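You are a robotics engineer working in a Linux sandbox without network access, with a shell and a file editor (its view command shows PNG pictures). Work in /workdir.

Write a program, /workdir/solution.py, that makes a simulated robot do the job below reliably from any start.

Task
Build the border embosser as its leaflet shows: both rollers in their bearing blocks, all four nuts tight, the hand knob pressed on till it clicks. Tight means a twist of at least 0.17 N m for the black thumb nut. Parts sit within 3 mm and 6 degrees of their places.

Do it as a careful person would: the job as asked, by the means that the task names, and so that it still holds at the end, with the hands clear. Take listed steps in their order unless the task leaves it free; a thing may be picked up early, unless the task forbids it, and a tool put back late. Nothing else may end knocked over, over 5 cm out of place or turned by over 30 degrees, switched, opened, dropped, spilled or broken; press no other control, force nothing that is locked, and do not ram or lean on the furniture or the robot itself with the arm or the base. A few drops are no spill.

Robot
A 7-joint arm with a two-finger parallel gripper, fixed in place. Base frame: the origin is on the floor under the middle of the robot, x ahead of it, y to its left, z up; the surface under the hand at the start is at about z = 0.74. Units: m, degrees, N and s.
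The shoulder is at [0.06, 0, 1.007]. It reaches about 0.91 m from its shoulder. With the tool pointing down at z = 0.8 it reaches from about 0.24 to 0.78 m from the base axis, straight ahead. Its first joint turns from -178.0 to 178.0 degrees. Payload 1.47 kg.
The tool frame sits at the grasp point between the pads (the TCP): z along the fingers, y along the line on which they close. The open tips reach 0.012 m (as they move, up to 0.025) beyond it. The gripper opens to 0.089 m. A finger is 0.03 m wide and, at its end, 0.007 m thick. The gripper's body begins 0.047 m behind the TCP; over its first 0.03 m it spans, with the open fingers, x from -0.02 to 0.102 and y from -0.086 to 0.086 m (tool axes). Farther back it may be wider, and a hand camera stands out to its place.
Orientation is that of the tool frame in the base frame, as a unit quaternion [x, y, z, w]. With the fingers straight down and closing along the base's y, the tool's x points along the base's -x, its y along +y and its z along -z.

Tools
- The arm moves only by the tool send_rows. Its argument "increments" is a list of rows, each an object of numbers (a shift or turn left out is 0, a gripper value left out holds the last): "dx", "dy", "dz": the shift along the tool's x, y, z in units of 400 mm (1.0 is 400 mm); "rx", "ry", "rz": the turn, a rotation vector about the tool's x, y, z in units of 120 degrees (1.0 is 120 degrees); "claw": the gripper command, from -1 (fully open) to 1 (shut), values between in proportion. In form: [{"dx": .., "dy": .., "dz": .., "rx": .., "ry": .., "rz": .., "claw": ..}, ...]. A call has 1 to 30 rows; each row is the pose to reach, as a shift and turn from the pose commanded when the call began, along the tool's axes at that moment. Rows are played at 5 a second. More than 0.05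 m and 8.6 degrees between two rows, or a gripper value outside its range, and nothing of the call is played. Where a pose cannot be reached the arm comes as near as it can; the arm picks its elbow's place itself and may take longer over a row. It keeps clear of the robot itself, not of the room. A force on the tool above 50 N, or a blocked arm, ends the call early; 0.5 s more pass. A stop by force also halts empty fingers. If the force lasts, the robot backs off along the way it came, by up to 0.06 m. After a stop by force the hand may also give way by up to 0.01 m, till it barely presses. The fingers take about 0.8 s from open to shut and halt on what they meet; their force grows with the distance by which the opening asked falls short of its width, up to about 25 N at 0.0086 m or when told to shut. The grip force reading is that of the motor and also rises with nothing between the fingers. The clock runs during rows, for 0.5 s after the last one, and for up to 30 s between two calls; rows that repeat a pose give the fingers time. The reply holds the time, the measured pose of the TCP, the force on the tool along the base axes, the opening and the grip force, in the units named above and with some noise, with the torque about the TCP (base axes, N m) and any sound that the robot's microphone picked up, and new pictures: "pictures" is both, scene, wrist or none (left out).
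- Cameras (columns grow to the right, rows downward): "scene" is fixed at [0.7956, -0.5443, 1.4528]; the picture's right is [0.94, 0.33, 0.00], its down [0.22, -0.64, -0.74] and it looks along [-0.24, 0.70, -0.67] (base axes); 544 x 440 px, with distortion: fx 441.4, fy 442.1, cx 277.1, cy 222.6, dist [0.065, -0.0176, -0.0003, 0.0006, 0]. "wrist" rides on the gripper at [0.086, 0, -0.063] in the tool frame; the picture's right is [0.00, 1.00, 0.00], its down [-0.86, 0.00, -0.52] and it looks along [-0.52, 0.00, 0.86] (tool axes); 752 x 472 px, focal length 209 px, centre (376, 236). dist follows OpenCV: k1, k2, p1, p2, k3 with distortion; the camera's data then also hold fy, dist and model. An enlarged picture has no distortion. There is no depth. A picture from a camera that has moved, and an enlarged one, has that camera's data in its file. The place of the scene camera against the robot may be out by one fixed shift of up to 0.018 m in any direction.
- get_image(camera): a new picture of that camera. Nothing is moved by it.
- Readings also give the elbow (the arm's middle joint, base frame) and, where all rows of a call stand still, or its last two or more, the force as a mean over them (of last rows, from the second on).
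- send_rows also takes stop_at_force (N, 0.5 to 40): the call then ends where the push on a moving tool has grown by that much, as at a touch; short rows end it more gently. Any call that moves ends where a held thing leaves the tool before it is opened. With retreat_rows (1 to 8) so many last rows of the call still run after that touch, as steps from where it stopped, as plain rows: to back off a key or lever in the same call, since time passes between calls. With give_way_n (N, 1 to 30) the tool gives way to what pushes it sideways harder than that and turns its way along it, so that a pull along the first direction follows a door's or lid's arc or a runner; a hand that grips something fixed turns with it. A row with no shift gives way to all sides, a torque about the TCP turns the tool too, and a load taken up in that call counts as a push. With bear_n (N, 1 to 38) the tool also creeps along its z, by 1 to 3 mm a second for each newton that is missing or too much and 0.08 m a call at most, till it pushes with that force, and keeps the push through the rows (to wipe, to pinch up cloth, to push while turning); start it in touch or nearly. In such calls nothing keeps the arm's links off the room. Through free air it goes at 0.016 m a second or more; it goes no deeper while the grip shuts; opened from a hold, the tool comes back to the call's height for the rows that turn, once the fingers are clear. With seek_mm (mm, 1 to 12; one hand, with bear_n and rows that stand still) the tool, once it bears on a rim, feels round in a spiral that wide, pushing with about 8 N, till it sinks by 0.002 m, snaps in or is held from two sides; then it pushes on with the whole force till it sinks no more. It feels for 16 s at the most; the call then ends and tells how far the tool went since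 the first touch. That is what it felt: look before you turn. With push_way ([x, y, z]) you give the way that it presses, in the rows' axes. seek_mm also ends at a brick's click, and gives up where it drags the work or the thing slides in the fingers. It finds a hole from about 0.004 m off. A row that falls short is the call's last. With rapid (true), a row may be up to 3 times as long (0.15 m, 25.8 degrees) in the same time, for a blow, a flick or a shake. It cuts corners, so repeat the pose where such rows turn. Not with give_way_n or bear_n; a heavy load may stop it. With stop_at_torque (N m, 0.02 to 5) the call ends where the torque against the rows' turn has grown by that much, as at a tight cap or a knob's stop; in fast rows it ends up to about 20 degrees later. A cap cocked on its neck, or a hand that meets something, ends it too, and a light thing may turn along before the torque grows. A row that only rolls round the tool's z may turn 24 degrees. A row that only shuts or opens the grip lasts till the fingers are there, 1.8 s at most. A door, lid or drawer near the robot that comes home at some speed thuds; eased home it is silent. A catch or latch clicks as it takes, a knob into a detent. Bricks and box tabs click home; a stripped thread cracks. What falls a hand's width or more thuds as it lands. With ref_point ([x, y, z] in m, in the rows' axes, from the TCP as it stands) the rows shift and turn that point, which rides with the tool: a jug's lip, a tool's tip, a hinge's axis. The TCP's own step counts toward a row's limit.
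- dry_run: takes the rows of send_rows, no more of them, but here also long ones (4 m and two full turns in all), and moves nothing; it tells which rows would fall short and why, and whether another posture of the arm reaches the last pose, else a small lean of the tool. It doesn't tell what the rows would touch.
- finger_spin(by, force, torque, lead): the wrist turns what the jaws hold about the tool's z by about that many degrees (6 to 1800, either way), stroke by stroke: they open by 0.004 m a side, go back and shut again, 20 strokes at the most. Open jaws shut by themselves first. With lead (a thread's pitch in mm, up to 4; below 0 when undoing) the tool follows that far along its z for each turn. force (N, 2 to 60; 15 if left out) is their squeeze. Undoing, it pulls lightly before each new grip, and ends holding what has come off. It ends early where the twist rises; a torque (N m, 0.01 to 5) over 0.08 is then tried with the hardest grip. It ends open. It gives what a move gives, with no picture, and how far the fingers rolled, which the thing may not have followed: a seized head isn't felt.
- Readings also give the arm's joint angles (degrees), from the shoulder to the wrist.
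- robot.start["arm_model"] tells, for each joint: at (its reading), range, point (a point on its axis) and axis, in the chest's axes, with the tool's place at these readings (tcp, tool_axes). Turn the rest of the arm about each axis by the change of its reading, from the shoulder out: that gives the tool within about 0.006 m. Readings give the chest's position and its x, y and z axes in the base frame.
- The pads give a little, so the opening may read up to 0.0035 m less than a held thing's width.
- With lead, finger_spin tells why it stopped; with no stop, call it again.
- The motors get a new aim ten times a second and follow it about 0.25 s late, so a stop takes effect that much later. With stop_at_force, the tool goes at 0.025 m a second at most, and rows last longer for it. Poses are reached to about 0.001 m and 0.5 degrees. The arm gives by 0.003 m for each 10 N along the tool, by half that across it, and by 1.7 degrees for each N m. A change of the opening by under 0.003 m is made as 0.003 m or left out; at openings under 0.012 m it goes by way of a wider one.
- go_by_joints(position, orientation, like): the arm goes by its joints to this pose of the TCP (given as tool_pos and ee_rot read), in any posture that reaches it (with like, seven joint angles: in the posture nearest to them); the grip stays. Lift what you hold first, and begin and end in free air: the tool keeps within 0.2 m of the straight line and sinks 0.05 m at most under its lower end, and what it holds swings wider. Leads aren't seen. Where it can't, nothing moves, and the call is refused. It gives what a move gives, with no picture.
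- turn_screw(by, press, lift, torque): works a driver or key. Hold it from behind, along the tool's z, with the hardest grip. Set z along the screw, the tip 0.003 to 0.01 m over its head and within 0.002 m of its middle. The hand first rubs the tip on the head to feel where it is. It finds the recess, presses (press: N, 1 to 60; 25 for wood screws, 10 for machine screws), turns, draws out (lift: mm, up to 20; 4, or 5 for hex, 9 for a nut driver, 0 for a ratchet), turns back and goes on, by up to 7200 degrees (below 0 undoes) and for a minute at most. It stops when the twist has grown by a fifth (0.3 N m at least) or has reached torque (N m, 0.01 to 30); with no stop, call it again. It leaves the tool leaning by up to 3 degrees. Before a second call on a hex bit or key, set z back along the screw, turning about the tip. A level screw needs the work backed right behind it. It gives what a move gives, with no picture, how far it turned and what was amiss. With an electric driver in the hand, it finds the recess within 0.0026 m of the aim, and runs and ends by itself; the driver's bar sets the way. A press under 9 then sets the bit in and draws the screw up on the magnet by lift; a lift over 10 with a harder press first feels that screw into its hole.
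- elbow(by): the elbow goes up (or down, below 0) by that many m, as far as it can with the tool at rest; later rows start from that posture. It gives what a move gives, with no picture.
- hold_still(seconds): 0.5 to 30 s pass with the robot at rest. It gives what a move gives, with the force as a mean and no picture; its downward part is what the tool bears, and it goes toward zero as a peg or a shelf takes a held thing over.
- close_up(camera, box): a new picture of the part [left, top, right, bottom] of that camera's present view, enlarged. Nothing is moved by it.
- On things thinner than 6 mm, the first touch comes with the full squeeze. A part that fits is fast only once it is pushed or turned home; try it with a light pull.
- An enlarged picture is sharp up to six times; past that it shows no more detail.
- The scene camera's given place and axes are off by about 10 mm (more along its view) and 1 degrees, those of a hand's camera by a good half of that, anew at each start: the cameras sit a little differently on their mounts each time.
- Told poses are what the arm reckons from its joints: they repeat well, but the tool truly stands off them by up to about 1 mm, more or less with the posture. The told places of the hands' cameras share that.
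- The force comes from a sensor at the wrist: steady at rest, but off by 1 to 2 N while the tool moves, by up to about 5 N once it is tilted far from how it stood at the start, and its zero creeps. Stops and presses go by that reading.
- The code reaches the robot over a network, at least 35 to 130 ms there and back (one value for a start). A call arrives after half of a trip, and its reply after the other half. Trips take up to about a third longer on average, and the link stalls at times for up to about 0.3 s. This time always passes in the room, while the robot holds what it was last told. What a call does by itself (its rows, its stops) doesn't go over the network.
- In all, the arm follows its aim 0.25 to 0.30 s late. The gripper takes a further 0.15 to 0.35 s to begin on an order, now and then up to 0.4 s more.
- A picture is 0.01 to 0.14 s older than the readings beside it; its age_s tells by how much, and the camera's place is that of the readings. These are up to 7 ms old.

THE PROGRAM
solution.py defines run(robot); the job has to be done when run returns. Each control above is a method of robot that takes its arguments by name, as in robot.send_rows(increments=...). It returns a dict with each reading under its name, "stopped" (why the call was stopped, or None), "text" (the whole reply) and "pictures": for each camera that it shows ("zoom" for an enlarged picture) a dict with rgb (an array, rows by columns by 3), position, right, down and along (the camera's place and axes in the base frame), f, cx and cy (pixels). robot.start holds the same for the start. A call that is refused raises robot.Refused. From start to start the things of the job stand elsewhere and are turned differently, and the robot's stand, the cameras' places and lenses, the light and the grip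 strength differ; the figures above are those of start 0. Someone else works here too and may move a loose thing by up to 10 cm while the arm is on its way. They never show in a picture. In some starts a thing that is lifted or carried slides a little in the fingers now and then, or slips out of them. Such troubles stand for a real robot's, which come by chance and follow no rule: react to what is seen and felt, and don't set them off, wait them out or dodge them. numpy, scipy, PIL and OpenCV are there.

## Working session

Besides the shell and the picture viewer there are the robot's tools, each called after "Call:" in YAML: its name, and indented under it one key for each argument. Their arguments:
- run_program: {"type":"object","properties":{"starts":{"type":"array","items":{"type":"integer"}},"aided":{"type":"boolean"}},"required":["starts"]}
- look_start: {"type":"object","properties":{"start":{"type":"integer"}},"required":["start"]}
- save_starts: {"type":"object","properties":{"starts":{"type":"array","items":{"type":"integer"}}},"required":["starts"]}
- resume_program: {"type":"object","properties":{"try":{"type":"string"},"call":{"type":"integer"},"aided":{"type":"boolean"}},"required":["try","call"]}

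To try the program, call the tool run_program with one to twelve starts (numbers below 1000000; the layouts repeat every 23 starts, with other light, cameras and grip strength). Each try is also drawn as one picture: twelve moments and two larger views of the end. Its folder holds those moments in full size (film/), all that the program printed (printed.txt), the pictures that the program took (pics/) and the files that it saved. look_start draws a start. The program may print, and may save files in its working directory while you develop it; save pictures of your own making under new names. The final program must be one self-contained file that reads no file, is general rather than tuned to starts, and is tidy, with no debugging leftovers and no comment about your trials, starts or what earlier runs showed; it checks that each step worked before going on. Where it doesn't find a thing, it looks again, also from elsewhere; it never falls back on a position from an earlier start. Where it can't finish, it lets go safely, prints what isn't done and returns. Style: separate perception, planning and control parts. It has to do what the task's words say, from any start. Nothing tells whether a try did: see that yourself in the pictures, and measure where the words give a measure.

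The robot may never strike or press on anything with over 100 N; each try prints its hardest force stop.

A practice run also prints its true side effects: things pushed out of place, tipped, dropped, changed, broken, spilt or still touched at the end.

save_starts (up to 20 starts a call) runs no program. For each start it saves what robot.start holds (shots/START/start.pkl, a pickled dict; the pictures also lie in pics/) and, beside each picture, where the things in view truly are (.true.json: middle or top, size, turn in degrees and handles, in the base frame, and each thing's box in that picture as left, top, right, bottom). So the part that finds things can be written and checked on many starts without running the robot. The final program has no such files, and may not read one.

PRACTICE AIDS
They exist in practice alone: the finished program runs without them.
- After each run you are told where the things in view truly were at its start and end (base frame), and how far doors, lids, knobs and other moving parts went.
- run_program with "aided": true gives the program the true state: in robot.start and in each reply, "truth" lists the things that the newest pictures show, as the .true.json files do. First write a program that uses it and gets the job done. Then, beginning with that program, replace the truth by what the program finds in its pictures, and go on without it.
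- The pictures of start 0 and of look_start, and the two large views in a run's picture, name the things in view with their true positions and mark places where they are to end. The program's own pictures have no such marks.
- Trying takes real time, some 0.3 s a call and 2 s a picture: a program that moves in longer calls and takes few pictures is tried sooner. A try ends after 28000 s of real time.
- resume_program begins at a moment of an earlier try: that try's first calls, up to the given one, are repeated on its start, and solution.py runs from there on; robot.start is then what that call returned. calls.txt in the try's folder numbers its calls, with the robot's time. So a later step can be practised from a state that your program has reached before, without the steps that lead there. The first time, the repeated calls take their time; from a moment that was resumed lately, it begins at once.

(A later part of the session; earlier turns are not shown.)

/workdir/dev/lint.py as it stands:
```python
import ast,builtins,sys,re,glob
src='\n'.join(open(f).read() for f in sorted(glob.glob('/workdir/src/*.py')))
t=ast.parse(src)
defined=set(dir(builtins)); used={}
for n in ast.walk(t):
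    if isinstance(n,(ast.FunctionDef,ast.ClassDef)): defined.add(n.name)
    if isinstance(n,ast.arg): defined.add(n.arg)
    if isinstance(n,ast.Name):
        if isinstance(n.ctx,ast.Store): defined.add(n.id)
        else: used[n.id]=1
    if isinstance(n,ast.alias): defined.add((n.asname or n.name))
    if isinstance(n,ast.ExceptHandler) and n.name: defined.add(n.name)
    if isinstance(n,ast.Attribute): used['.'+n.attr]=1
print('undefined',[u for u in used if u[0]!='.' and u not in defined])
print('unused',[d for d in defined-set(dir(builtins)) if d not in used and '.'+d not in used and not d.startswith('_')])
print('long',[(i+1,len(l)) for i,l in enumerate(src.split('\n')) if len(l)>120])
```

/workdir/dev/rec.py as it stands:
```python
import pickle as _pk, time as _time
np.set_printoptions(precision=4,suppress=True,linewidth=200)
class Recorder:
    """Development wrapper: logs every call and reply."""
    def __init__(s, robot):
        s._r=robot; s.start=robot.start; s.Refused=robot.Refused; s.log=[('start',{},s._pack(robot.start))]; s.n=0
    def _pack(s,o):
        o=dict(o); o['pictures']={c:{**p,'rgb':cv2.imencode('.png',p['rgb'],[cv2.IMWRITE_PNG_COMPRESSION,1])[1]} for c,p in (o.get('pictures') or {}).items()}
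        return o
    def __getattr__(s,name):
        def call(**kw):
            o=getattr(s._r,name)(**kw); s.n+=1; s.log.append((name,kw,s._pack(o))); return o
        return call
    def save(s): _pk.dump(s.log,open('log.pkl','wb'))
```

```bash
cd /workdir; cat src/30_edges.py src/32_search.py
```

```text
# ======================================================================================
# Perception, part 1: fitting a known shape to the edges in pictures
# ======================================================================================
class View:
    """A picture with its pinhole camera. told is the camera's pose as the robot reports it."""

    def __init__(self, picture, tool=None, screens=()):
        axes = np.array([picture['right'], picture['down'], picture['along']], float).T
        self.camera = self.told = pose(Rotation.from_matrix(axes).as_matrix(), picture['position'])
        self.rgb, self.f = np.ascontiguousarray(picture['rgb']), picture['f']
        self.middle = np.array([picture['cx'], picture['cy']], float) - 0.5
        self.size = np.array(self.rgb.shape[1::-1])
        self.tool, self.screens, self.masks = tool, screens, {}
        self.white = np.full(3, 180, np.float32)

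    def tones(self):
        return cv2.GaussianBlur(np.log(self.rgb.astype(np.float32) + 24), (0, 0), 0.7)

    def colours(self):
        """Hue, saturation and brightness, with the light's own colour taken out."""
        return cv2.cvtColor(cv2.blur(self.rgb / self.white, (5, 5)), cv2.COLOR_RGB2HSV)

    @property
    def eye(self):
        return self.camera[:3, 3]

    def project(self, points):
        local = carry(inv(self.camera), points)
        depth = np.maximum(local[..., 2:], 1e-3)
        return self.middle + self.f * local[..., :2] / depth

    def rays(self, pixels):
        flat = (np.asarray(pixels, float) - self.middle) / self.f
        return np.concatenate([flat, np.ones_like(flat[..., :1])], -1) @ self.camera[:3, :3].T

    def on_level(self, pixels, height):
        """Where the rays through the pixels meet the horizontal plane at that height."""
        rays = self.rays(pixels)
        return self.eye + rays * ((height - self.eye[2]) / np.minimum(rays[..., 2:], -1e-3))

    def inside(self, pixels, margin=3):
        return ((pixels >= margin) & (pixels <= self.size - 1 - margin)).all(-1)

    def pixel_size(self, point):
        return max(carry(inv(self.camera), point)[2], 0.02) / self.f

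    def unscreened(self, points, others=()):
        """Which points neither the hand nor the other bodies (shape, pose) hide."""
        free = np.ones(len(points), bool)
        for shape, T in [*self.screens, *others]:
            back = inv(T)
            free &= ~shape.hides(carry(back, self.eye), carry(back, points), 0.8 * MM)
        return free


def sample(image, pixels):
    flat = pixels.reshape(len(pixels), -1, 2).astype(np.float32)
    values = cv2.remap(image, flat[..., 0], flat[..., 1], cv2.INTER_LINEAR, borderMode=cv2.BORDER_REPLICATE)
    return values.reshape(pixels.shape[:-1] + image.shape[2:])


class EdgeMatches:
    """The visible edge points of a shape in one view, each with the picture's edges found across it."""
    STEP, KEPT, FAINT, INDEPENDENT = 0.5, 4, 0.022, 30

    def __init__(self, view, shape, T, reach, others=()):
        self.view = view
        points, tangents = shape.contour(carry(inv(T), view.eye))
        world = carry(T, points)
        pixels = view.project(world)
        along = view.project(carry(T, points + 0.1 * MM * tangents)) - pixels
        keep = view.inside(pixels) & view.unscreened(world, others)
        keep &= np.linalg.norm(along, axis=1) * view.pixel_size(carry(T, shape.centre)) > 0.02 * MM
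        self.share = keep.mean() if len(keep) else 0.0
        self.points, self.pixels, along = points[keep], pixels[keep], unit(along[keep])
        cells = np.floor(self.pixels * view.pixel_size(carry(T, shape.centre)) / (2 * MM))
        self.distinct = np.unique(cells, axis=0, return_index=True)[1]
        self.normals = np.c_[-along[:, 1], along[:, 0]]
        self.offsets = self.strengths = np.zeros((0, self.KEPT))
        if keep.any():
            self._search(along, reach)

    def _search(self, along, reach):
        steps = np.arange(-np.ceil(reach) - 2, np.ceil(reach) + 2.01, self.STEP)
        line = self.pixels[:, None] + steps[:, None] * self.normals[:, None]
        profile = sum(sample(self.view.tones, line + k * along[:, None]) for k in (-2, -1, 0, 1, 2)) / 5
        slope = np.linalg.norm(profile[:, 2:] - profile[:, :-2], axis=2) / (2 * self.STEP * np.sqrt(3))
        before, at, after = slope[:, :-2], slope[:, 1:-1], slope[:, 2:]
        peaks = np.where((at >= before) & (at > after), at, 0)
        fine = steps[2:-2] + 0.5 * self.STEP * (before - after) / np.minimum(before - 2 * at + after, -1e-9)
        best = np.argsort(-peaks, axis=1)[:, :self.KEPT]
        peaks = np.take_along_axis(peaks, best, 1)
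        self.offsets = np.where(peaks > 0, np.take_along_axis(fine, best, 1), 1e3)
        rank = np.sqrt(peaks / (peaks[:, :1] + 1e-9))
        self.strengths = rank * peaks ** 2 / (peaks ** 2 + self.FAINT ** 2)

    def _likelihoods(self, T, sigma):
        moved = ((self.view.project(carry(T, self.points)) - self.pixels) * self.normals).sum(1)
        misses = self.offsets - moved[:, None]
        return misses, self.strengths * np.exp(-0.5 * (misses / sigma) ** 2)

    def support(self, T, sigma):
        return self._likelihoods(T, sigma)[1].max(1)

    def linearise(self, T, sigma):
        """Residuals in pixels, their weights, and their slopes for a step of the shape and of the camera.

        Neighbouring points err alike, so all of them together count as no more than INDEPENDENT.
        """
        misses, likely = self._likelihoods(T, sigma)
        total = likely.sum(1)
        residuals = (misses * likely).sum(1) / (total + 1e-9)
        to_camera = inv(self.view.camera) @ T
        local = carry(to_camera, self.points)
        pull = np.c_[self.normals, -(self.normals * local[:, :2]).sum(1) / local[:, 2]] * self.view.f / local[:, 2:]
        own = pull @ to_camera[:3, :3]
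        weights = total / (total + 0.15) / sigma ** 2 * self.INDEPENDENT / max(len(total), self.INDEPENDENT)
        return residuals, weights, np.c_[own, np.cross(self.points, own)], -np.c_[pull, np.cross(local, pull)]


@dataclass
class Fit:
    pose: np.ndarray
    support: float      # the share of the visible edges that the pictures bear out
    evidence: float     # the length of the edges that are borne out, less that of those that are not
    share: float        # the share of the edges that are in view
    spread: np.ndarray  # covariance of the pose, in the shape's own axes


def fit_shape(views, shape, guess, reach, others=(), slack=(30 * MM, 30.0), anchor=None):
    """Moves the shape from the guess, by up to about reach, till its edges lie on those of the views.

    slack tells how far (shift, degrees; one value or three each) the pose may be from anchor (default: the guess).
    """
    T, anchor = guess.copy(), guess if anchor is None else anchor
    firm = np.diag(1 / np.r_[np.broadcast_to(slack[0], 3), np.radians(np.broadcast_to(slack[1], 3))] ** 2)
    stages = max(2, int(np.ceil(np.log2(reach / (0.3 * MM)))) + 1)
    for stage in range(stages):
        blur = shape.rough if stage == stages - 1 else max(shape.rough, 0.5 * reach * 0.5 ** stage)
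        sigmas = [max(0.9, blur / v.pixel_size(carry(T, shape.centre))) for v in views]
        matches = [EdgeMatches(v, shape, T, 2.5 * s + 1, others) for v, s in zip(views, sigmas)]
        for _ in range(5):
            normal, right = firm.copy(), -firm @ untwist(inv(anchor) @ T)
            for match, sigma in zip(matches, sigmas):
                residuals, weights, slopes, _ = match.linearise(T, sigma)
                weighted = slopes.T * weights
                normal += weighted @ slopes
                right += weighted @ residuals
            T = T @ twist(np.linalg.solve(normal, right))
    supports = [m.support(T, max(1.0, 2 * shape.rough / m.view.pixel_size(carry(T, shape.centre)))) for m in matches]
    evidence = sum((2.5 * support[m.distinct] - 1.5).sum() for m, support in zip(matches, supports))
    support = np.concatenate(supports)
    return Fit(T, support.mean() if len(support) > 12 else 0.0, evidence, max(m.share for m in matches),
               np.linalg.inv(normal))
# ======================================================================================
# Perception, part 2: finding parts by their paint and outline
# ======================================================================================
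PAINTS = {  # ranges of hue, saturation and brightness, the last against the table's
    'red': ((-25, 20), (0.4, 1), (0.1, 9)), 'gold': ((26, 62), (0.4, 1), (0.1, 9)),
    'wood': ((18, 48), (0.25, 0.7), (0.35, 9)), 'teal': ((145, 200), (0.2, 1), (0.1, 9)),
    'blue': ((200, 250), (0.3, 1), (0.1, 9)), 'purple': ((250, 305), (0.25, 1), (0.1, 9)),
    'black': ((0, 360), (0, 0.4), (0, 0.55)), 'white': ((0, 360), (0, 0.35), (0.42, 9)),
    'silver': ((0, 360), (0, 0.25), (0.33, 9)), 'table': ((0, 360), (0, 0.25), (0.62, 9)),
    'mat': ((85, 185), (0.07, 0.2), (0.12, 0.65))}


def white_point(view):
    """The colour of the light, taken from the bright parts of a wide picture."""
    pixels = view.rgb.reshape(-1, 3).astype(np.float32)
    pixels = pixels[pixels.max(1) < 250]
    return np.median(pixels[pixels.sum(1) >= np.percentile(pixels.sum(1), 75)], axis=0)


def paint_mask(view, paint):
    if paint not in view.masks:
        hue, saturation, value = cv2.split(view.colours)
        (first, last), (palest, purest), (darkest, brightest) = PAINTS[paint]
        mask = (((hue - first) % 360 <= last - first) & (saturation >= palest) & (saturation <= purest)
                & (value >= darkest) & (value <= brightest))
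        view.masks[paint] = mask if paint == 'mat' else mask & ~paint_mask(view, 'mat')
    return view.masks[paint]


def paint_share(view, kind, T, others=()):
    """How many points on the part's painted faces show in the view, and how many of them in its paint."""
    points = kind.shape.skin[::max(1, len(kind.shape.skin) // 150)]
    points = kind.shape.centre + (points - kind.shape.centre) * 0.9
    eye = carry(inv(T), view.eye)
    along, painted = kind.shape.first_hit(eye, points - eye)
    hits = carry(T, (eye + (points - eye) * np.minimum(along, 9)[:, None])[painted & (along < 9)])
    u, v = view.project(hits[view.inside(view.project(hits)) & view.unscreened(hits, others)]).round().astype(int).T
    return len(u), paint_mask(view, kind.paint)[v, u].sum()


class EdgeChart:
    """For every pixel of a view and each of eight directions, how near an edge of that direction runs."""
    DIRECTIONS = 8

    def __init__(self, view, pixel_size, tolerance):
        self.view, self.scale = view, min(1.0, 2.5 * pixel_size / tolerance)
        tones = cv2.resize(view.tones, None, fx=self.scale, fy=self.scale, interpolation=cv2.INTER_AREA)
        gx, gy = (cv2.Scharr(tones, cv2.CV_32F, k, 1 - k) / 32 for k in (1, 0))
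        xx, xy, yy = (gx * gx).mean(2), (gx * gy).mean(2), (gy * gy).mean(2)
        power, across = np.hypot(xx - yy, 2 * xy), 0.5 * np.arctan2(2 * xy, xx - yy)
        strength = power / (power + 0.05 ** 2)
        width = 2 * int(round(0.6 * tolerance * self.scale / pixel_size)) + 1
        disc = cv2.getStructuringElement(cv2.MORPH_ELLIPSE, (width, width))
        layers = [strength * np.sin(across - k * np.pi / self.DIRECTIONS) ** 16 for k in range(self.DIRECTIONS)]
        near = np.array([cv2.GaussianBlur(cv2.dilate(layer, disc), (0, 0), 0.8) for layer in layers])
        self.layers = near - 0.5 * np.roll(near, self.DIRECTIONS // 2, axis=0)
        self.layers[:, [0, -1], :] = self.layers[:, :, [0, -1]] = 0.1

    def _layer(self, points, tangents):
        along = self.view.project(points + MM * tangents) - self.view.project(points)
        return np.round(heading(along) * self.DIRECTIONS / 180).astype(int) % self.DIRECTIONS

    def nearness(self, points, tangents):
        """How near to each of the points an edge runs along its tangent."""
        cells = np.clip((self.view.project(points) + 0.5) * self.scale, 0, np.array(self.layers.shape[:0:-1]) - 1)
        return self.layers[self._layer(points, tangents), cells[..., 1].astype(int), cells[..., 0].astype(int)]

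    def scores(self, places, points, tangents):
        """The mean nearness for the points when they are shifted to each of many places close together."""
        view, (_, rows, columns) = self.view, self.layers.shape
        layer = self._layer(points + places.mean(0), tangents)
        a, b = carry(inv(view.camera), places).astype(np.float32), (points @ view.camera[:3, :3]).astype(np.float32)
        zoom = np.float32(view.f * self.scale) / np.maximum(a[:, 2:] + b[:, 2], 0.01)
        u, v = (np.clip((a[:, k:k + 1] + b[:, k]) * zoom + np.float32((view.middle[k] + 0.5) * self.scale), 0, size - 1)
                .astype(np.int32) for k, size in enumerate((columns, rows)))
        return self.layers.ravel()[(layer * rows + v) * columns + u].mean(1)


@functools.lru_cache(maxsize=None)
def rest_poses(kind, rest, tolerance):
    """The different ways to turn a part that has its rest-th direction up, standing at the origin."""
    return kind.restings(kind.rests[rest], np.zeros(3), min(20.0, np.degrees(1.5 * tolerance / kind.shape.radius)))


@functools.lru_cache(maxsize=None)
def sketch(shape, direction):
    """A sparse contour of the shape as it shows from a direction, given as three whole numbers."""
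    points, tangents = shape.contour(shape.centre + 0.35 * unit(np.array(direction) + 0.01))
    chosen = np.linspace(0, len(points) - 1, min(len(points), 80)).astype(int)
    return points[chosen], tangents[chosen]


def propose(view, kind, rests, level, allowed, count, tolerance=2.5 * MM):
    """The best (score, pose) pairs for a part lying at that level, in places (n x 3) that allowed lets through."""
    corners = view.on_level(lattice((0, 0), view.size - 1, 1e4), level)
    corners = np.clip(corners, view.eye - 0.7, view.eye + 0.7)
    places = lattice(np.r_[corners.min(0)[:2], level], np.r_[corners.max(0)[:2], level], tolerance)
    middles = places + Z * min(kind.shape.high - kind.shape.low) / 2
    keep = view.inside(view.project(middles)) & allowed(places)
    places, middles = places[keep], middles[keep]
    if not len(places):
        return []
    pixel_size = view.pixel_size(middles.mean(0))
    painted = cv2.blur(paint_mask(view, kind.paint).astype(np.float32), (int(12 * MM / pixel_size) | 1,) * 2)
    chart = EdgeChart(view, pixel_size, tolerance)
    window = (int(1.2 * kind.shape.radius * chart.scale / pixel_size) | 1,) * 2
    busy = cv2.blur((chart.layers.max(0) > 0.45).astype(np.float32), window)
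    u, v = view.project(middles).astype(int).T
    keep = (painted[v, u] > 0.45) & (busy[(v * chart.scale).astype(int), (u * chart.scale).astype(int)] > 0.05)
    places = places[keep][view.unscreened(middles[keep])]
    cells = np.unique(np.floor(places[:, :2] / 0.1), axis=0, return_inverse=True)[1].ravel()
    found = []
    for cell in np.unique(cells):
        here = places[cells == cell]
        for T in (T for rest in rests for T in rest_poses(kind, rest, tolerance)):
            towards_eye = T[:3, :3].T @ unit(view.eye - here.mean(0))
            points, tangents = sketch(kind.shape, tuple(np.round(5 * towards_eye).astype(int)))
            points, tangents = carry(T, points), tangents @ T[:3, :3].T
            likely = here[np.argsort(-chart.scores(here, points[::4], tangents[::4]))[:100]]
            scores = chart.scores(likely, points, tangents)
            for _ in range(min(count, 4)):
                best = scores.argmax()
                found.append((scores[best], shift(likely[best]) @ T))
                scores = np.where(np.linalg.norm(likely - likely[best], axis=1) < 12 * MM, -1, scores)
    return leading(kind, found, count)


def scan(view, shape, T, within, swivel, tolerance=2.5 * MM):
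    """Where the upright shape shows best, up to that far from T and turned by up to swivel degrees."""
    places = T[:3, 3] + lattice((-within, -within, 0), (within, within, 0), tolerance)
    chart = EdgeChart(view, view.pixel_size(T[:3, 3]), tolerance)
    points, tangents = shape.contour(carry(inv(T), view.eye))
    chosen = np.linspace(0, len(points) - 1, 200).astype(int)
    found = []
    for yaw in np.arange(-swivel, swivel + 1, 2):
        R = (turn(Z, yaw) @ T)[:3, :3]
        p, t = points[chosen] @ R.T, tangents[chosen] @ R.T
        likely = places[np.argsort(-chart.scores(places, p[::5], t[::5]))[:100]]
        scores = chart.scores(likely, p, t)
        found.append((scores.max(), pose(R, likely[scores.argmax()])))
    return max(found, key=lambda guess: guess[0])[1]


def leading(kind, guesses, count):
    """Of (score, pose) pairs, those for the count best places: at each the best, and other turns that come near it."""
    groups = []
    for score, T in sorted(guesses, key=lambda guess: -guess[0])[:100 * count]:
        group = next((g for g in groups if np.linalg.norm(kind.middle(T) - kind.middle(g[0][1])) < 14 * MM), None)
        if group is None:
            groups.append([(score, T)])
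        elif len(group) < 3 and score > 0.82 * group[0][0] and all(kind.apart(T, other)[1] > 35 for _, other in group):
            group.append((score, T))
    return [guess for group in groups[:count] for guess in group]
```

```bash
cd /workdir; cat src/34_calibration.py src/36_finder.py src/38_strays.py; cat dev/build.py
```

```text
# ======================================================================================
# Perception, part 3: how the camera sits on the hand, and where the leaflet stands
# ======================================================================================
@dataclass
class Mounting:
    told: np.ndarray                                               # the reported camera in the tool frame
    error: np.ndarray = field(default_factory=lambda: np.eye(4))   # the true camera in the reported one's frame
    offset: np.ndarray = field(default_factory=lambda: np.zeros(3))  # of camera reports against tool readings

    def camera_at(self, tool):
        return tool @ self.told @ self.error

    def correct(self, view):
        view.camera = shift(-self.offset) @ view.told @ self.error
        return view

    def calibrate(self, views, fits, height):
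        """Finds the mounting from fits of one level thing, at that height, seen with the hand turned in several ways.

        Returns the thing's pose.
        """
        def place(x):
            return shift(x[6], x[7], height) @ turn(Z, x[8]) @ twist(np.r_[0, 0, 0, x[9:], 0])

        def misfit(x):
            misses = [weight @ untwist(inv(place(x)) @ shift(-self.offset) @ view.told @ twist(x[:6]) @ seen)
                      for view, seen, weight in zip(views, seen_from_camera, weights)]
            return np.concatenate(misses + [x[:3] / (10 * MM), x[3:6] / np.radians(0.7), x[9:] / np.radians(0.15)])

        design = np.vstack([np.c_[v.tool[:3, :3], np.eye(3, 2)] for v in views])
        solution = np.linalg.lstsq(design, np.concatenate([v.told[:3, 3] - v.tool[:3, 3] for v in views]))[0]
        self.told = pose(mean_rotation([inv(v.tool) @ v.told for v in views]), solution[:3])
        self.offset = np.r_[solution[3:], 0]
        seen_from_camera = [inv(view.camera) @ fit.pose for view, fit in zip(views, fits)]
        arm_spread = np.diag([0.4 * MM] * 3 + [np.radians(0.05)] * 3) ** 2
        weights = [np.linalg.inv(np.linalg.cholesky(fit.spread + arm_spread)) for fit in fits]
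        first = fits[0].pose
        guess = np.r_[np.zeros(6), first[:2, 3], heading(first[:3, 0]), 0, 0]
        x = least_squares(misfit, guess, loss='soft_l1', f_scale=2).x
        self.error = twist(x[:6])
        return place(x)


def triangulate_features(first, second):
    """Points in space for the printed detail that both views show."""
    sift = cv2.SIFT_create(contrastThreshold=0.015)
    (keys_a, codes_a), (keys_b, codes_b) = (sift.detectAndCompute(v.rgb, None) for v in (first, second))
    if min(len(keys_a), len(keys_b)) < 10:
        return np.zeros((0, 3))
    pairs = [m for m, n in cv2.BFMatcher().knnMatch(codes_a, codes_b, k=2) if m.distance < 0.8 * n.distance]
    a = unit(first.rays(np.reshape([keys_a[m.queryIdx].pt for m in pairs], (-1, 2))))
    b = unit(second.rays(np.reshape([keys_b[m.trainIdx].pt for m in pairs], (-1, 2))))
    normal, baseline = np.cross(a, b), second.eye - first.eye
    depth = (np.cross(baseline, b) * normal).sum(1) / ((normal ** 2).sum(1) + 1e-12)
    meet = (np.abs(unit(normal) @ baseline) < 4 * MM) & (depth > 0.15) & (depth < 1.0)
    return (first.eye + a * depth[:, None])[meet]


def find_leaflet(views, table):
    """The pose of the upright, printed leaflet that the two views show, or None."""
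    points = triangulate_features(*views)
    points = points[points[:, 2] > table + 0.025]
    if len(points) < 25:
        return None
    trios = points[np.random.default_rng(0).integers(len(points), size=(400, 3))]
    normals = unit(np.cross(trios[:, 1] - trios[:, 0], trios[:, 2] - trios[:, 0]))
    near = np.abs(np.einsum('tpk,tk->tp', points - trios[:, :1], normals)) < 5 * MM
    upright = (np.abs(normals[:, 2]) < 0.9) & (np.linalg.norm(normals, axis=1) > 0.5)
    points = points[near[(near.sum(1) * upright).argmax()]]
    points = points[(np.linalg.norm(points - points[:, None], axis=2) < 0.08).sum(1) > 3]
    if len(points) < 20:
        return None
    groups = connected_components(np.linalg.norm(points - points[:, None], axis=2) < 0.1)[1]
    points = points[groups == np.bincount(groups).argmax()]
    normal = np.linalg.svd(points - points.mean(0), full_matrices=False)[2][2]
    normal = normal * np.sign(normal[2])
    along = unit(np.cross(Z, normal))
    T = pose(np.array([along, np.cross(normal, along), normal]).T, points.mean(0))
    T = T @ shift(np.percentile(carry(inv(T), points)[:, 0], [1, 99]).mean(), (table - T[2, 3]) / T[2, 1], 0)
    fits = [fit_shape(views, LEAFLET, T @ shift_mm(x, 0, 0), 8 * MM, slack=(10 * MM, 1.5)) for x in (-20, 0, 20)]
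    return max(fits, key=lambda fit: fit.support).pose
# ======================================================================================
# Perception, part 4: telling the true parts from what only looks like them
# ======================================================================================
DOUBTFUL, LIKELY, CERTAIN = 0.25, 0.5, 0.7


@dataclass(eq=False)
class Part:
    """A loose part, where it was last seen, and how well the pictures bore that out."""
    kind: Kind
    pose: np.ndarray
    belief: float = 1.0
    way_out: np.ndarray = None  # for one that is stuck on its guides: the shift that frees it, in the base's frame

    @property
    def body(self):
        return self.kind.shape, self.pose

    @property
    def middle(self):
        return self.kind.middle(self.pose)

    @property
    def points(self):
        return carry(self.pose, self.kind.shape.skin)

    def overlaps(self, other):
        if np.linalg.norm(self.middle - other.middle) > self.kind.shape.radius + other.kind.shape.radius:
            return False
        return any((b.kind.shape.distance(carry(inv(b.pose), a.points)) < 0.5 * MM).mean() > 0.15
                   for a, b in ((self, other), (other, self)))


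def weigh(views, kind, fit, others=()):
    """The part as fitted, believed in as far as both its edges and its paint show."""
    seen, painted = np.sum([paint_share(view, kind, fit.pose, others) for view in views], axis=0)
    return Part(kind, fit.pose, fit.support * min(1.0, painted / (0.75 * seen + 1)) * min(1.0, fit.share / 0.5))


def best_fit(views, kind, starts, others, reach=3.5 * MM, slack=(8 * MM, 12)):
    fits = [fit_shape(views, kind.shape, T, reach, others, slack) for T in starts]
    return max((weigh(views, kind, fit, others) for fit in fits), key=lambda part: part.belief)


def likeliest_turn(views, part, others):
    """The part as it is, or turned in a look-alike way that fits its holes and notches clearly better."""
    kind = part.kind
    if part.belief < DOUBTFUL or not kind.look_alikes:
        return part
    same, *turned = (fit_shape(views, kind.shape, part.pose @ T, 1.5 * MM, others, (1.5 * MM, 2))
                     for T in [np.eye(4)] + kind.look_alikes)
    best = max(turned, key=lambda fit: fit.evidence)
    return weigh(views, kind, best, others) if best.evidence > same.evidence + 4 else part


def examine(views, kind, guess, eye, others=()):
    """Fits the part near a guess that was made from eye, trying other depths and, if in doubt, other tilts."""
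    middle = kind.middle(guess)
    views = [v for v in views if v.inside(v.project(middle), 0)]
    if not views:
        return Part(kind, guess, 0.0)
    part = best_fit(views, kind, [shift(unit(eye - middle) * depth * MM) @ guess for depth in (-5, 1, 7)], others)
    if DOUBTFUL < part.belief < CERTAIN:
        tilt = min(25.0, np.degrees(6 * MM / kind.shape.radius) + 5)
        tilted = [turn(axis, s * tilt, part.middle) @ part.pose for axis in (X, Y) for s in SIDES]
        part = max(part, best_fit(views, kind, tilted, others), key=lambda part: part.belief)
    part = likeliest_turn(views, part, others)
    return Part(kind, kind.levelled(part.pose), part.belief)


def find_parts(views, kind, count, rests, level, allowed, others=()):
    """The parts of the kind that the views may show, of which about count are expected, the likeliest first."""
    guesses = [(score, T, view) for view in views for score, T in propose(view, kind, rests, level, allowed, count + 1)]
    found = []
    for score, T, view in sorted(guesses, key=lambda guess: -guess[0]):
        sure = without_overlaps([part for part in found if part.belief > CERTAIN])
        same = [part for part in sure if part.overlaps(Part(kind, T))]
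        if score > (0.3 if len(sure) < count else 0.45) and not any(kind.apart(T, p.pose)[1] < 35 for p in same):
            found.append(examine(views, kind, T, view.eye, others))
    return without_overlaps(found)


def without_overlaps(parts):
    kept = []
    for part in sorted(parts, key=lambda part: -part.belief):
        if not any(part.overlaps(other) for other in kept):
            kept.append(part)
    return kept


def chart_paint(views, paint, places, others=()):
    """For each of the places, in how many views it shows, and in how many of them in that paint."""
    shows, painted = np.zeros((2, len(places)), int)
    for view in views:
        pixels = view.project(places)
        seen = np.flatnonzero(view.inside(pixels))
        seen = seen[view.unscreened(places[seen], others)]
        u, v = pixels[seen].round().astype(int).T
        shows[seen] += 1
        painted[seen] += paint_mask(view, paint)[v, u]
    return shows, painted


def find_mat(views, middle, level, others):
    """The corners (4 x 2) of the dark mat around the middle, or None."""
    flat = lattice(middle[:2] - 0.6, middle[:2] + 0.6, 6 * MM)
    places = np.c_[flat, np.full(len(flat), level)]
    shows, bare = chart_paint(views, 'table', places, others)
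    dark = (2 * bare <= shows) & (chart_paint(views, 'table', places)[0] > 0)
    dark = dark.astype(np.uint8).reshape(len(np.unique(flat[:, 0])), -1)
    dark = cv2.morphologyEx(dark, cv2.MORPH_OPEN, cv2.getStructuringElement(cv2.MORPH_ELLIPSE, (9, 9)))
    labels = cv2.connectedComponents(dark)[1].ravel()
    if not labels.any():
        return None
    return cv2.boxPoints(cv2.minAreaRect(flat[labels == np.bincount(labels)[1:].argmax() + 1].astype(np.float32)))


def find_rests(views, outline, level, others):
    """Points on the wooden rests and chocks, which stand up to that level on the mat."""
    flat = lattice(outline.min(0), outline.max(0), 3 * MM)
    places = np.c_[flat, np.full(len(flat), level)]
    shows, wooden = chart_paint(views, 'wood', places, others)
    return places[2 * wooden > shows]
# ======================================================================================
# Perception, part 5: finding a part that has fallen onto the assembly and may lie in any way
# ======================================================================================
def room_at(points, bodies):
    """The signed distance from each of the points to the nearest of the bodies."""
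    return np.min([shape.distance(carry(inv(T), points)) for shape, T in bodies], axis=0)


class PaintVolume:
    """For the cells of a grid around the assembly, how far the views agree that something in a paint fills them."""
    LOW, HIGH, CELL = np.array([[-150, -135, -12], [150, 105, 138], [3, 3, 3]]) * MM

    def __init__(self, views, paint, assembly):
        self.base, bodies = assembly[0].pose, [part.body for part in assembly]
        self.size = np.round((self.HIGH - self.LOW) / self.CELL).astype(int) + 1
        places = carry(self.base, self.LOW + np.argwhere(np.ones(self.size)) * self.CELL)
        some = np.flatnonzero(chart_paint(views, paint, places)[1])
        shows, painted = chart_paint(views, paint, places[some], bodies)
        room = room_at(places[some], bodies)
        self.votes = np.full(len(places), -1.0)
        self.votes[some] = np.where(room > -MM, np.maximum((3 * painted - 2 * shows) / (shows + 1), -1), -1)
        self.likely_places = places[some[(self.votes[some] > 0.2) & (room < 25 * MM)]]

    def fill(self, points, poses):
        """The mean vote at the points, for each of a stack of poses."""
        poses = inv(self.base) @ poses
        cells = (points @ poses[:, :3, :3].swapaxes(1, 2) + poses[:, None, :3, 3] - self.LOW) / self.CELL
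        return self.votes[np.ravel_multi_index(cells.round().astype(int).T, self.size, 'clip')].mean(0)


@functools.lru_cache(maxsize=None)
def sketchbook(shape):
    """Directions all round, and for each a sketch (points about the shape's middle, tangents) of equal length."""
    directions = [d for d in itertools.product(range(-3, 4), repeat=3) if np.abs(d).max() == 3]
    sketches = [np.array(sketch(shape, d)) for d in directions]
    sketches = np.array([s[:, np.linspace(0, s.shape[1] - 1, 60).astype(int)] for s in sketches])
    return unit(np.array(directions)), sketches - [[shape.centre], [np.zeros(3)]]


def outline_scores(chart, shape, poses):
    """How well the shape's contour meets the chart's edges, for each of a stack of poses of its middle."""
    directions, sketches = sketchbook(shape)
    turns, middles = poses[:, :3, :3], poses[:, None, :3, 3]
    facing = ((chart.view.eye - middles) @ turns @ directions.T)[:, 0].argmax(1)
    points, tangents = sketches[facing].swapaxes(0, 1) @ turns.swapaxes(1, 2)
    return chart.nearness(points + middles, tangents).mean(1)


def find_strays(views, kind, assembly, rng):
    """The parts of the kind that may lie on the assembly. Random poses are drawn, thinned out and bettered in turn."""
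    def merits(poses):
        return volume.fill(core, poses) / 2 + np.mean([outline_scores(chart, shape, poses) for chart in charts], axis=0)

    def stack(turns, places):
        poses = np.tile(np.eye(4), (len(places), 1, 1))
        poses[:, :3, :3], poses[:, :3, 3] = turns.as_matrix(), places
        return poses

    shape, others = kind.shape, [part.body for part in assembly]
    volume = PaintVolume(views, kind.paint, assembly)
    if not len(volume.likely_places):
        return []
    core = rng.uniform(shape.low, shape.high, (4000, 3))
    depth = -np.min([solid.distance(core) for solid in shape.solids if solid.painted], axis=0)
    core = core[(depth > 0.7 * MM) & shape.contains(core)][:40] - shape.centre
    poses = stack(Rotation.from_quat(rng.normal(size=(100000, 4))), rng.choice(volume.likely_places, 100000))
    poses = poses[np.argsort(-volume.fill(core, poses))[:10000]]
    for tolerance, count, rounds in ((6 * MM, 1000, 12), (4 * MM, 300, 30), (2.5 * MM, 100, 40)):
        charts = [EdgeChart(view, view.pixel_size(volume.base[:3, 3] + 0.04 * Z), tolerance) for view in views]
        poses = poses[np.argsort(-merits(poses))[:count]]
        merit = merits(poses)
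        for _ in range(rounds):
            shifts, turns = rng.normal(0, tolerance * rng.uniform(0.15, 1, (count, 1)), (2, count, 3))
            trials = poses @ stack(Rotation.from_rotvec(2 * turns / shape.radius), shifts)
            gains = np.maximum(merits(trials) - merit, 0)
            poses[gains > 0], merit = trials[gains > 0], merit + gains
    guesses = leading(kind, list(zip(merit, poses @ shift(-shape.centre))), 5)
    parts = without_overlaps([best_fit(views, kind, [T], others, slack=(8 * MM, 20)) for _, T in guesses])
    parts = [examine(views, kind, part.pose, views[0].eye, others) for part in parts if part.belief > DOUBTFUL]
    return [part for part in parts if room_at(part.points, others).min() < 3 * MM
            and room_at(carry(part.pose, core + shape.centre), others).min() > -1.5 * MM]
"""build.py [script]: solution.py = src/*.py (+ recorder and a development script)"""
import sys, glob
parts=[open(f).read().rstrip('\n')+'\n' for f in sorted(glob.glob('/workdir/src/*.py'))]
if len(sys.argv)>1: parts+=[open('/workdir/dev/rec.py').read()]+[open(f).read() for f in sys.argv[1:]]
open('/workdir/solution.py','w').write('\n\n'.join(parts))
compile(open('/workdir/solution.py').read(),'solution.py','exec')
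```

```bash
cd /workdir; python3 dev/build.py; python3 dev/lint.py; wc solution.py; grep -nE "open\(|pickle|truth|Recorder|trace|print\(|sleep|TODO|start [0-9]" solution.py; awk 'length>120' solution.py | wc -l; md5sum solution.py; cp solution.py dev/solution_clean_v1.py; df -h /workdir | tail -1
```

```text
undefined []
unused ['run']
long []
  2436  14501 122076 solution.py
2325:            print('The embosser is built: four nuts are tight and the knob has clicked.')
2328:            print(f'Not finished, because {reason}. Still to be mounted: {", ".join(left)}.')
2337:                print(f'Setback: {trouble}.')
0
16b0fdeef8093c59d58f17f2a798e545  solution.py
/dev/vda        252G   12G   70G  15% /
```

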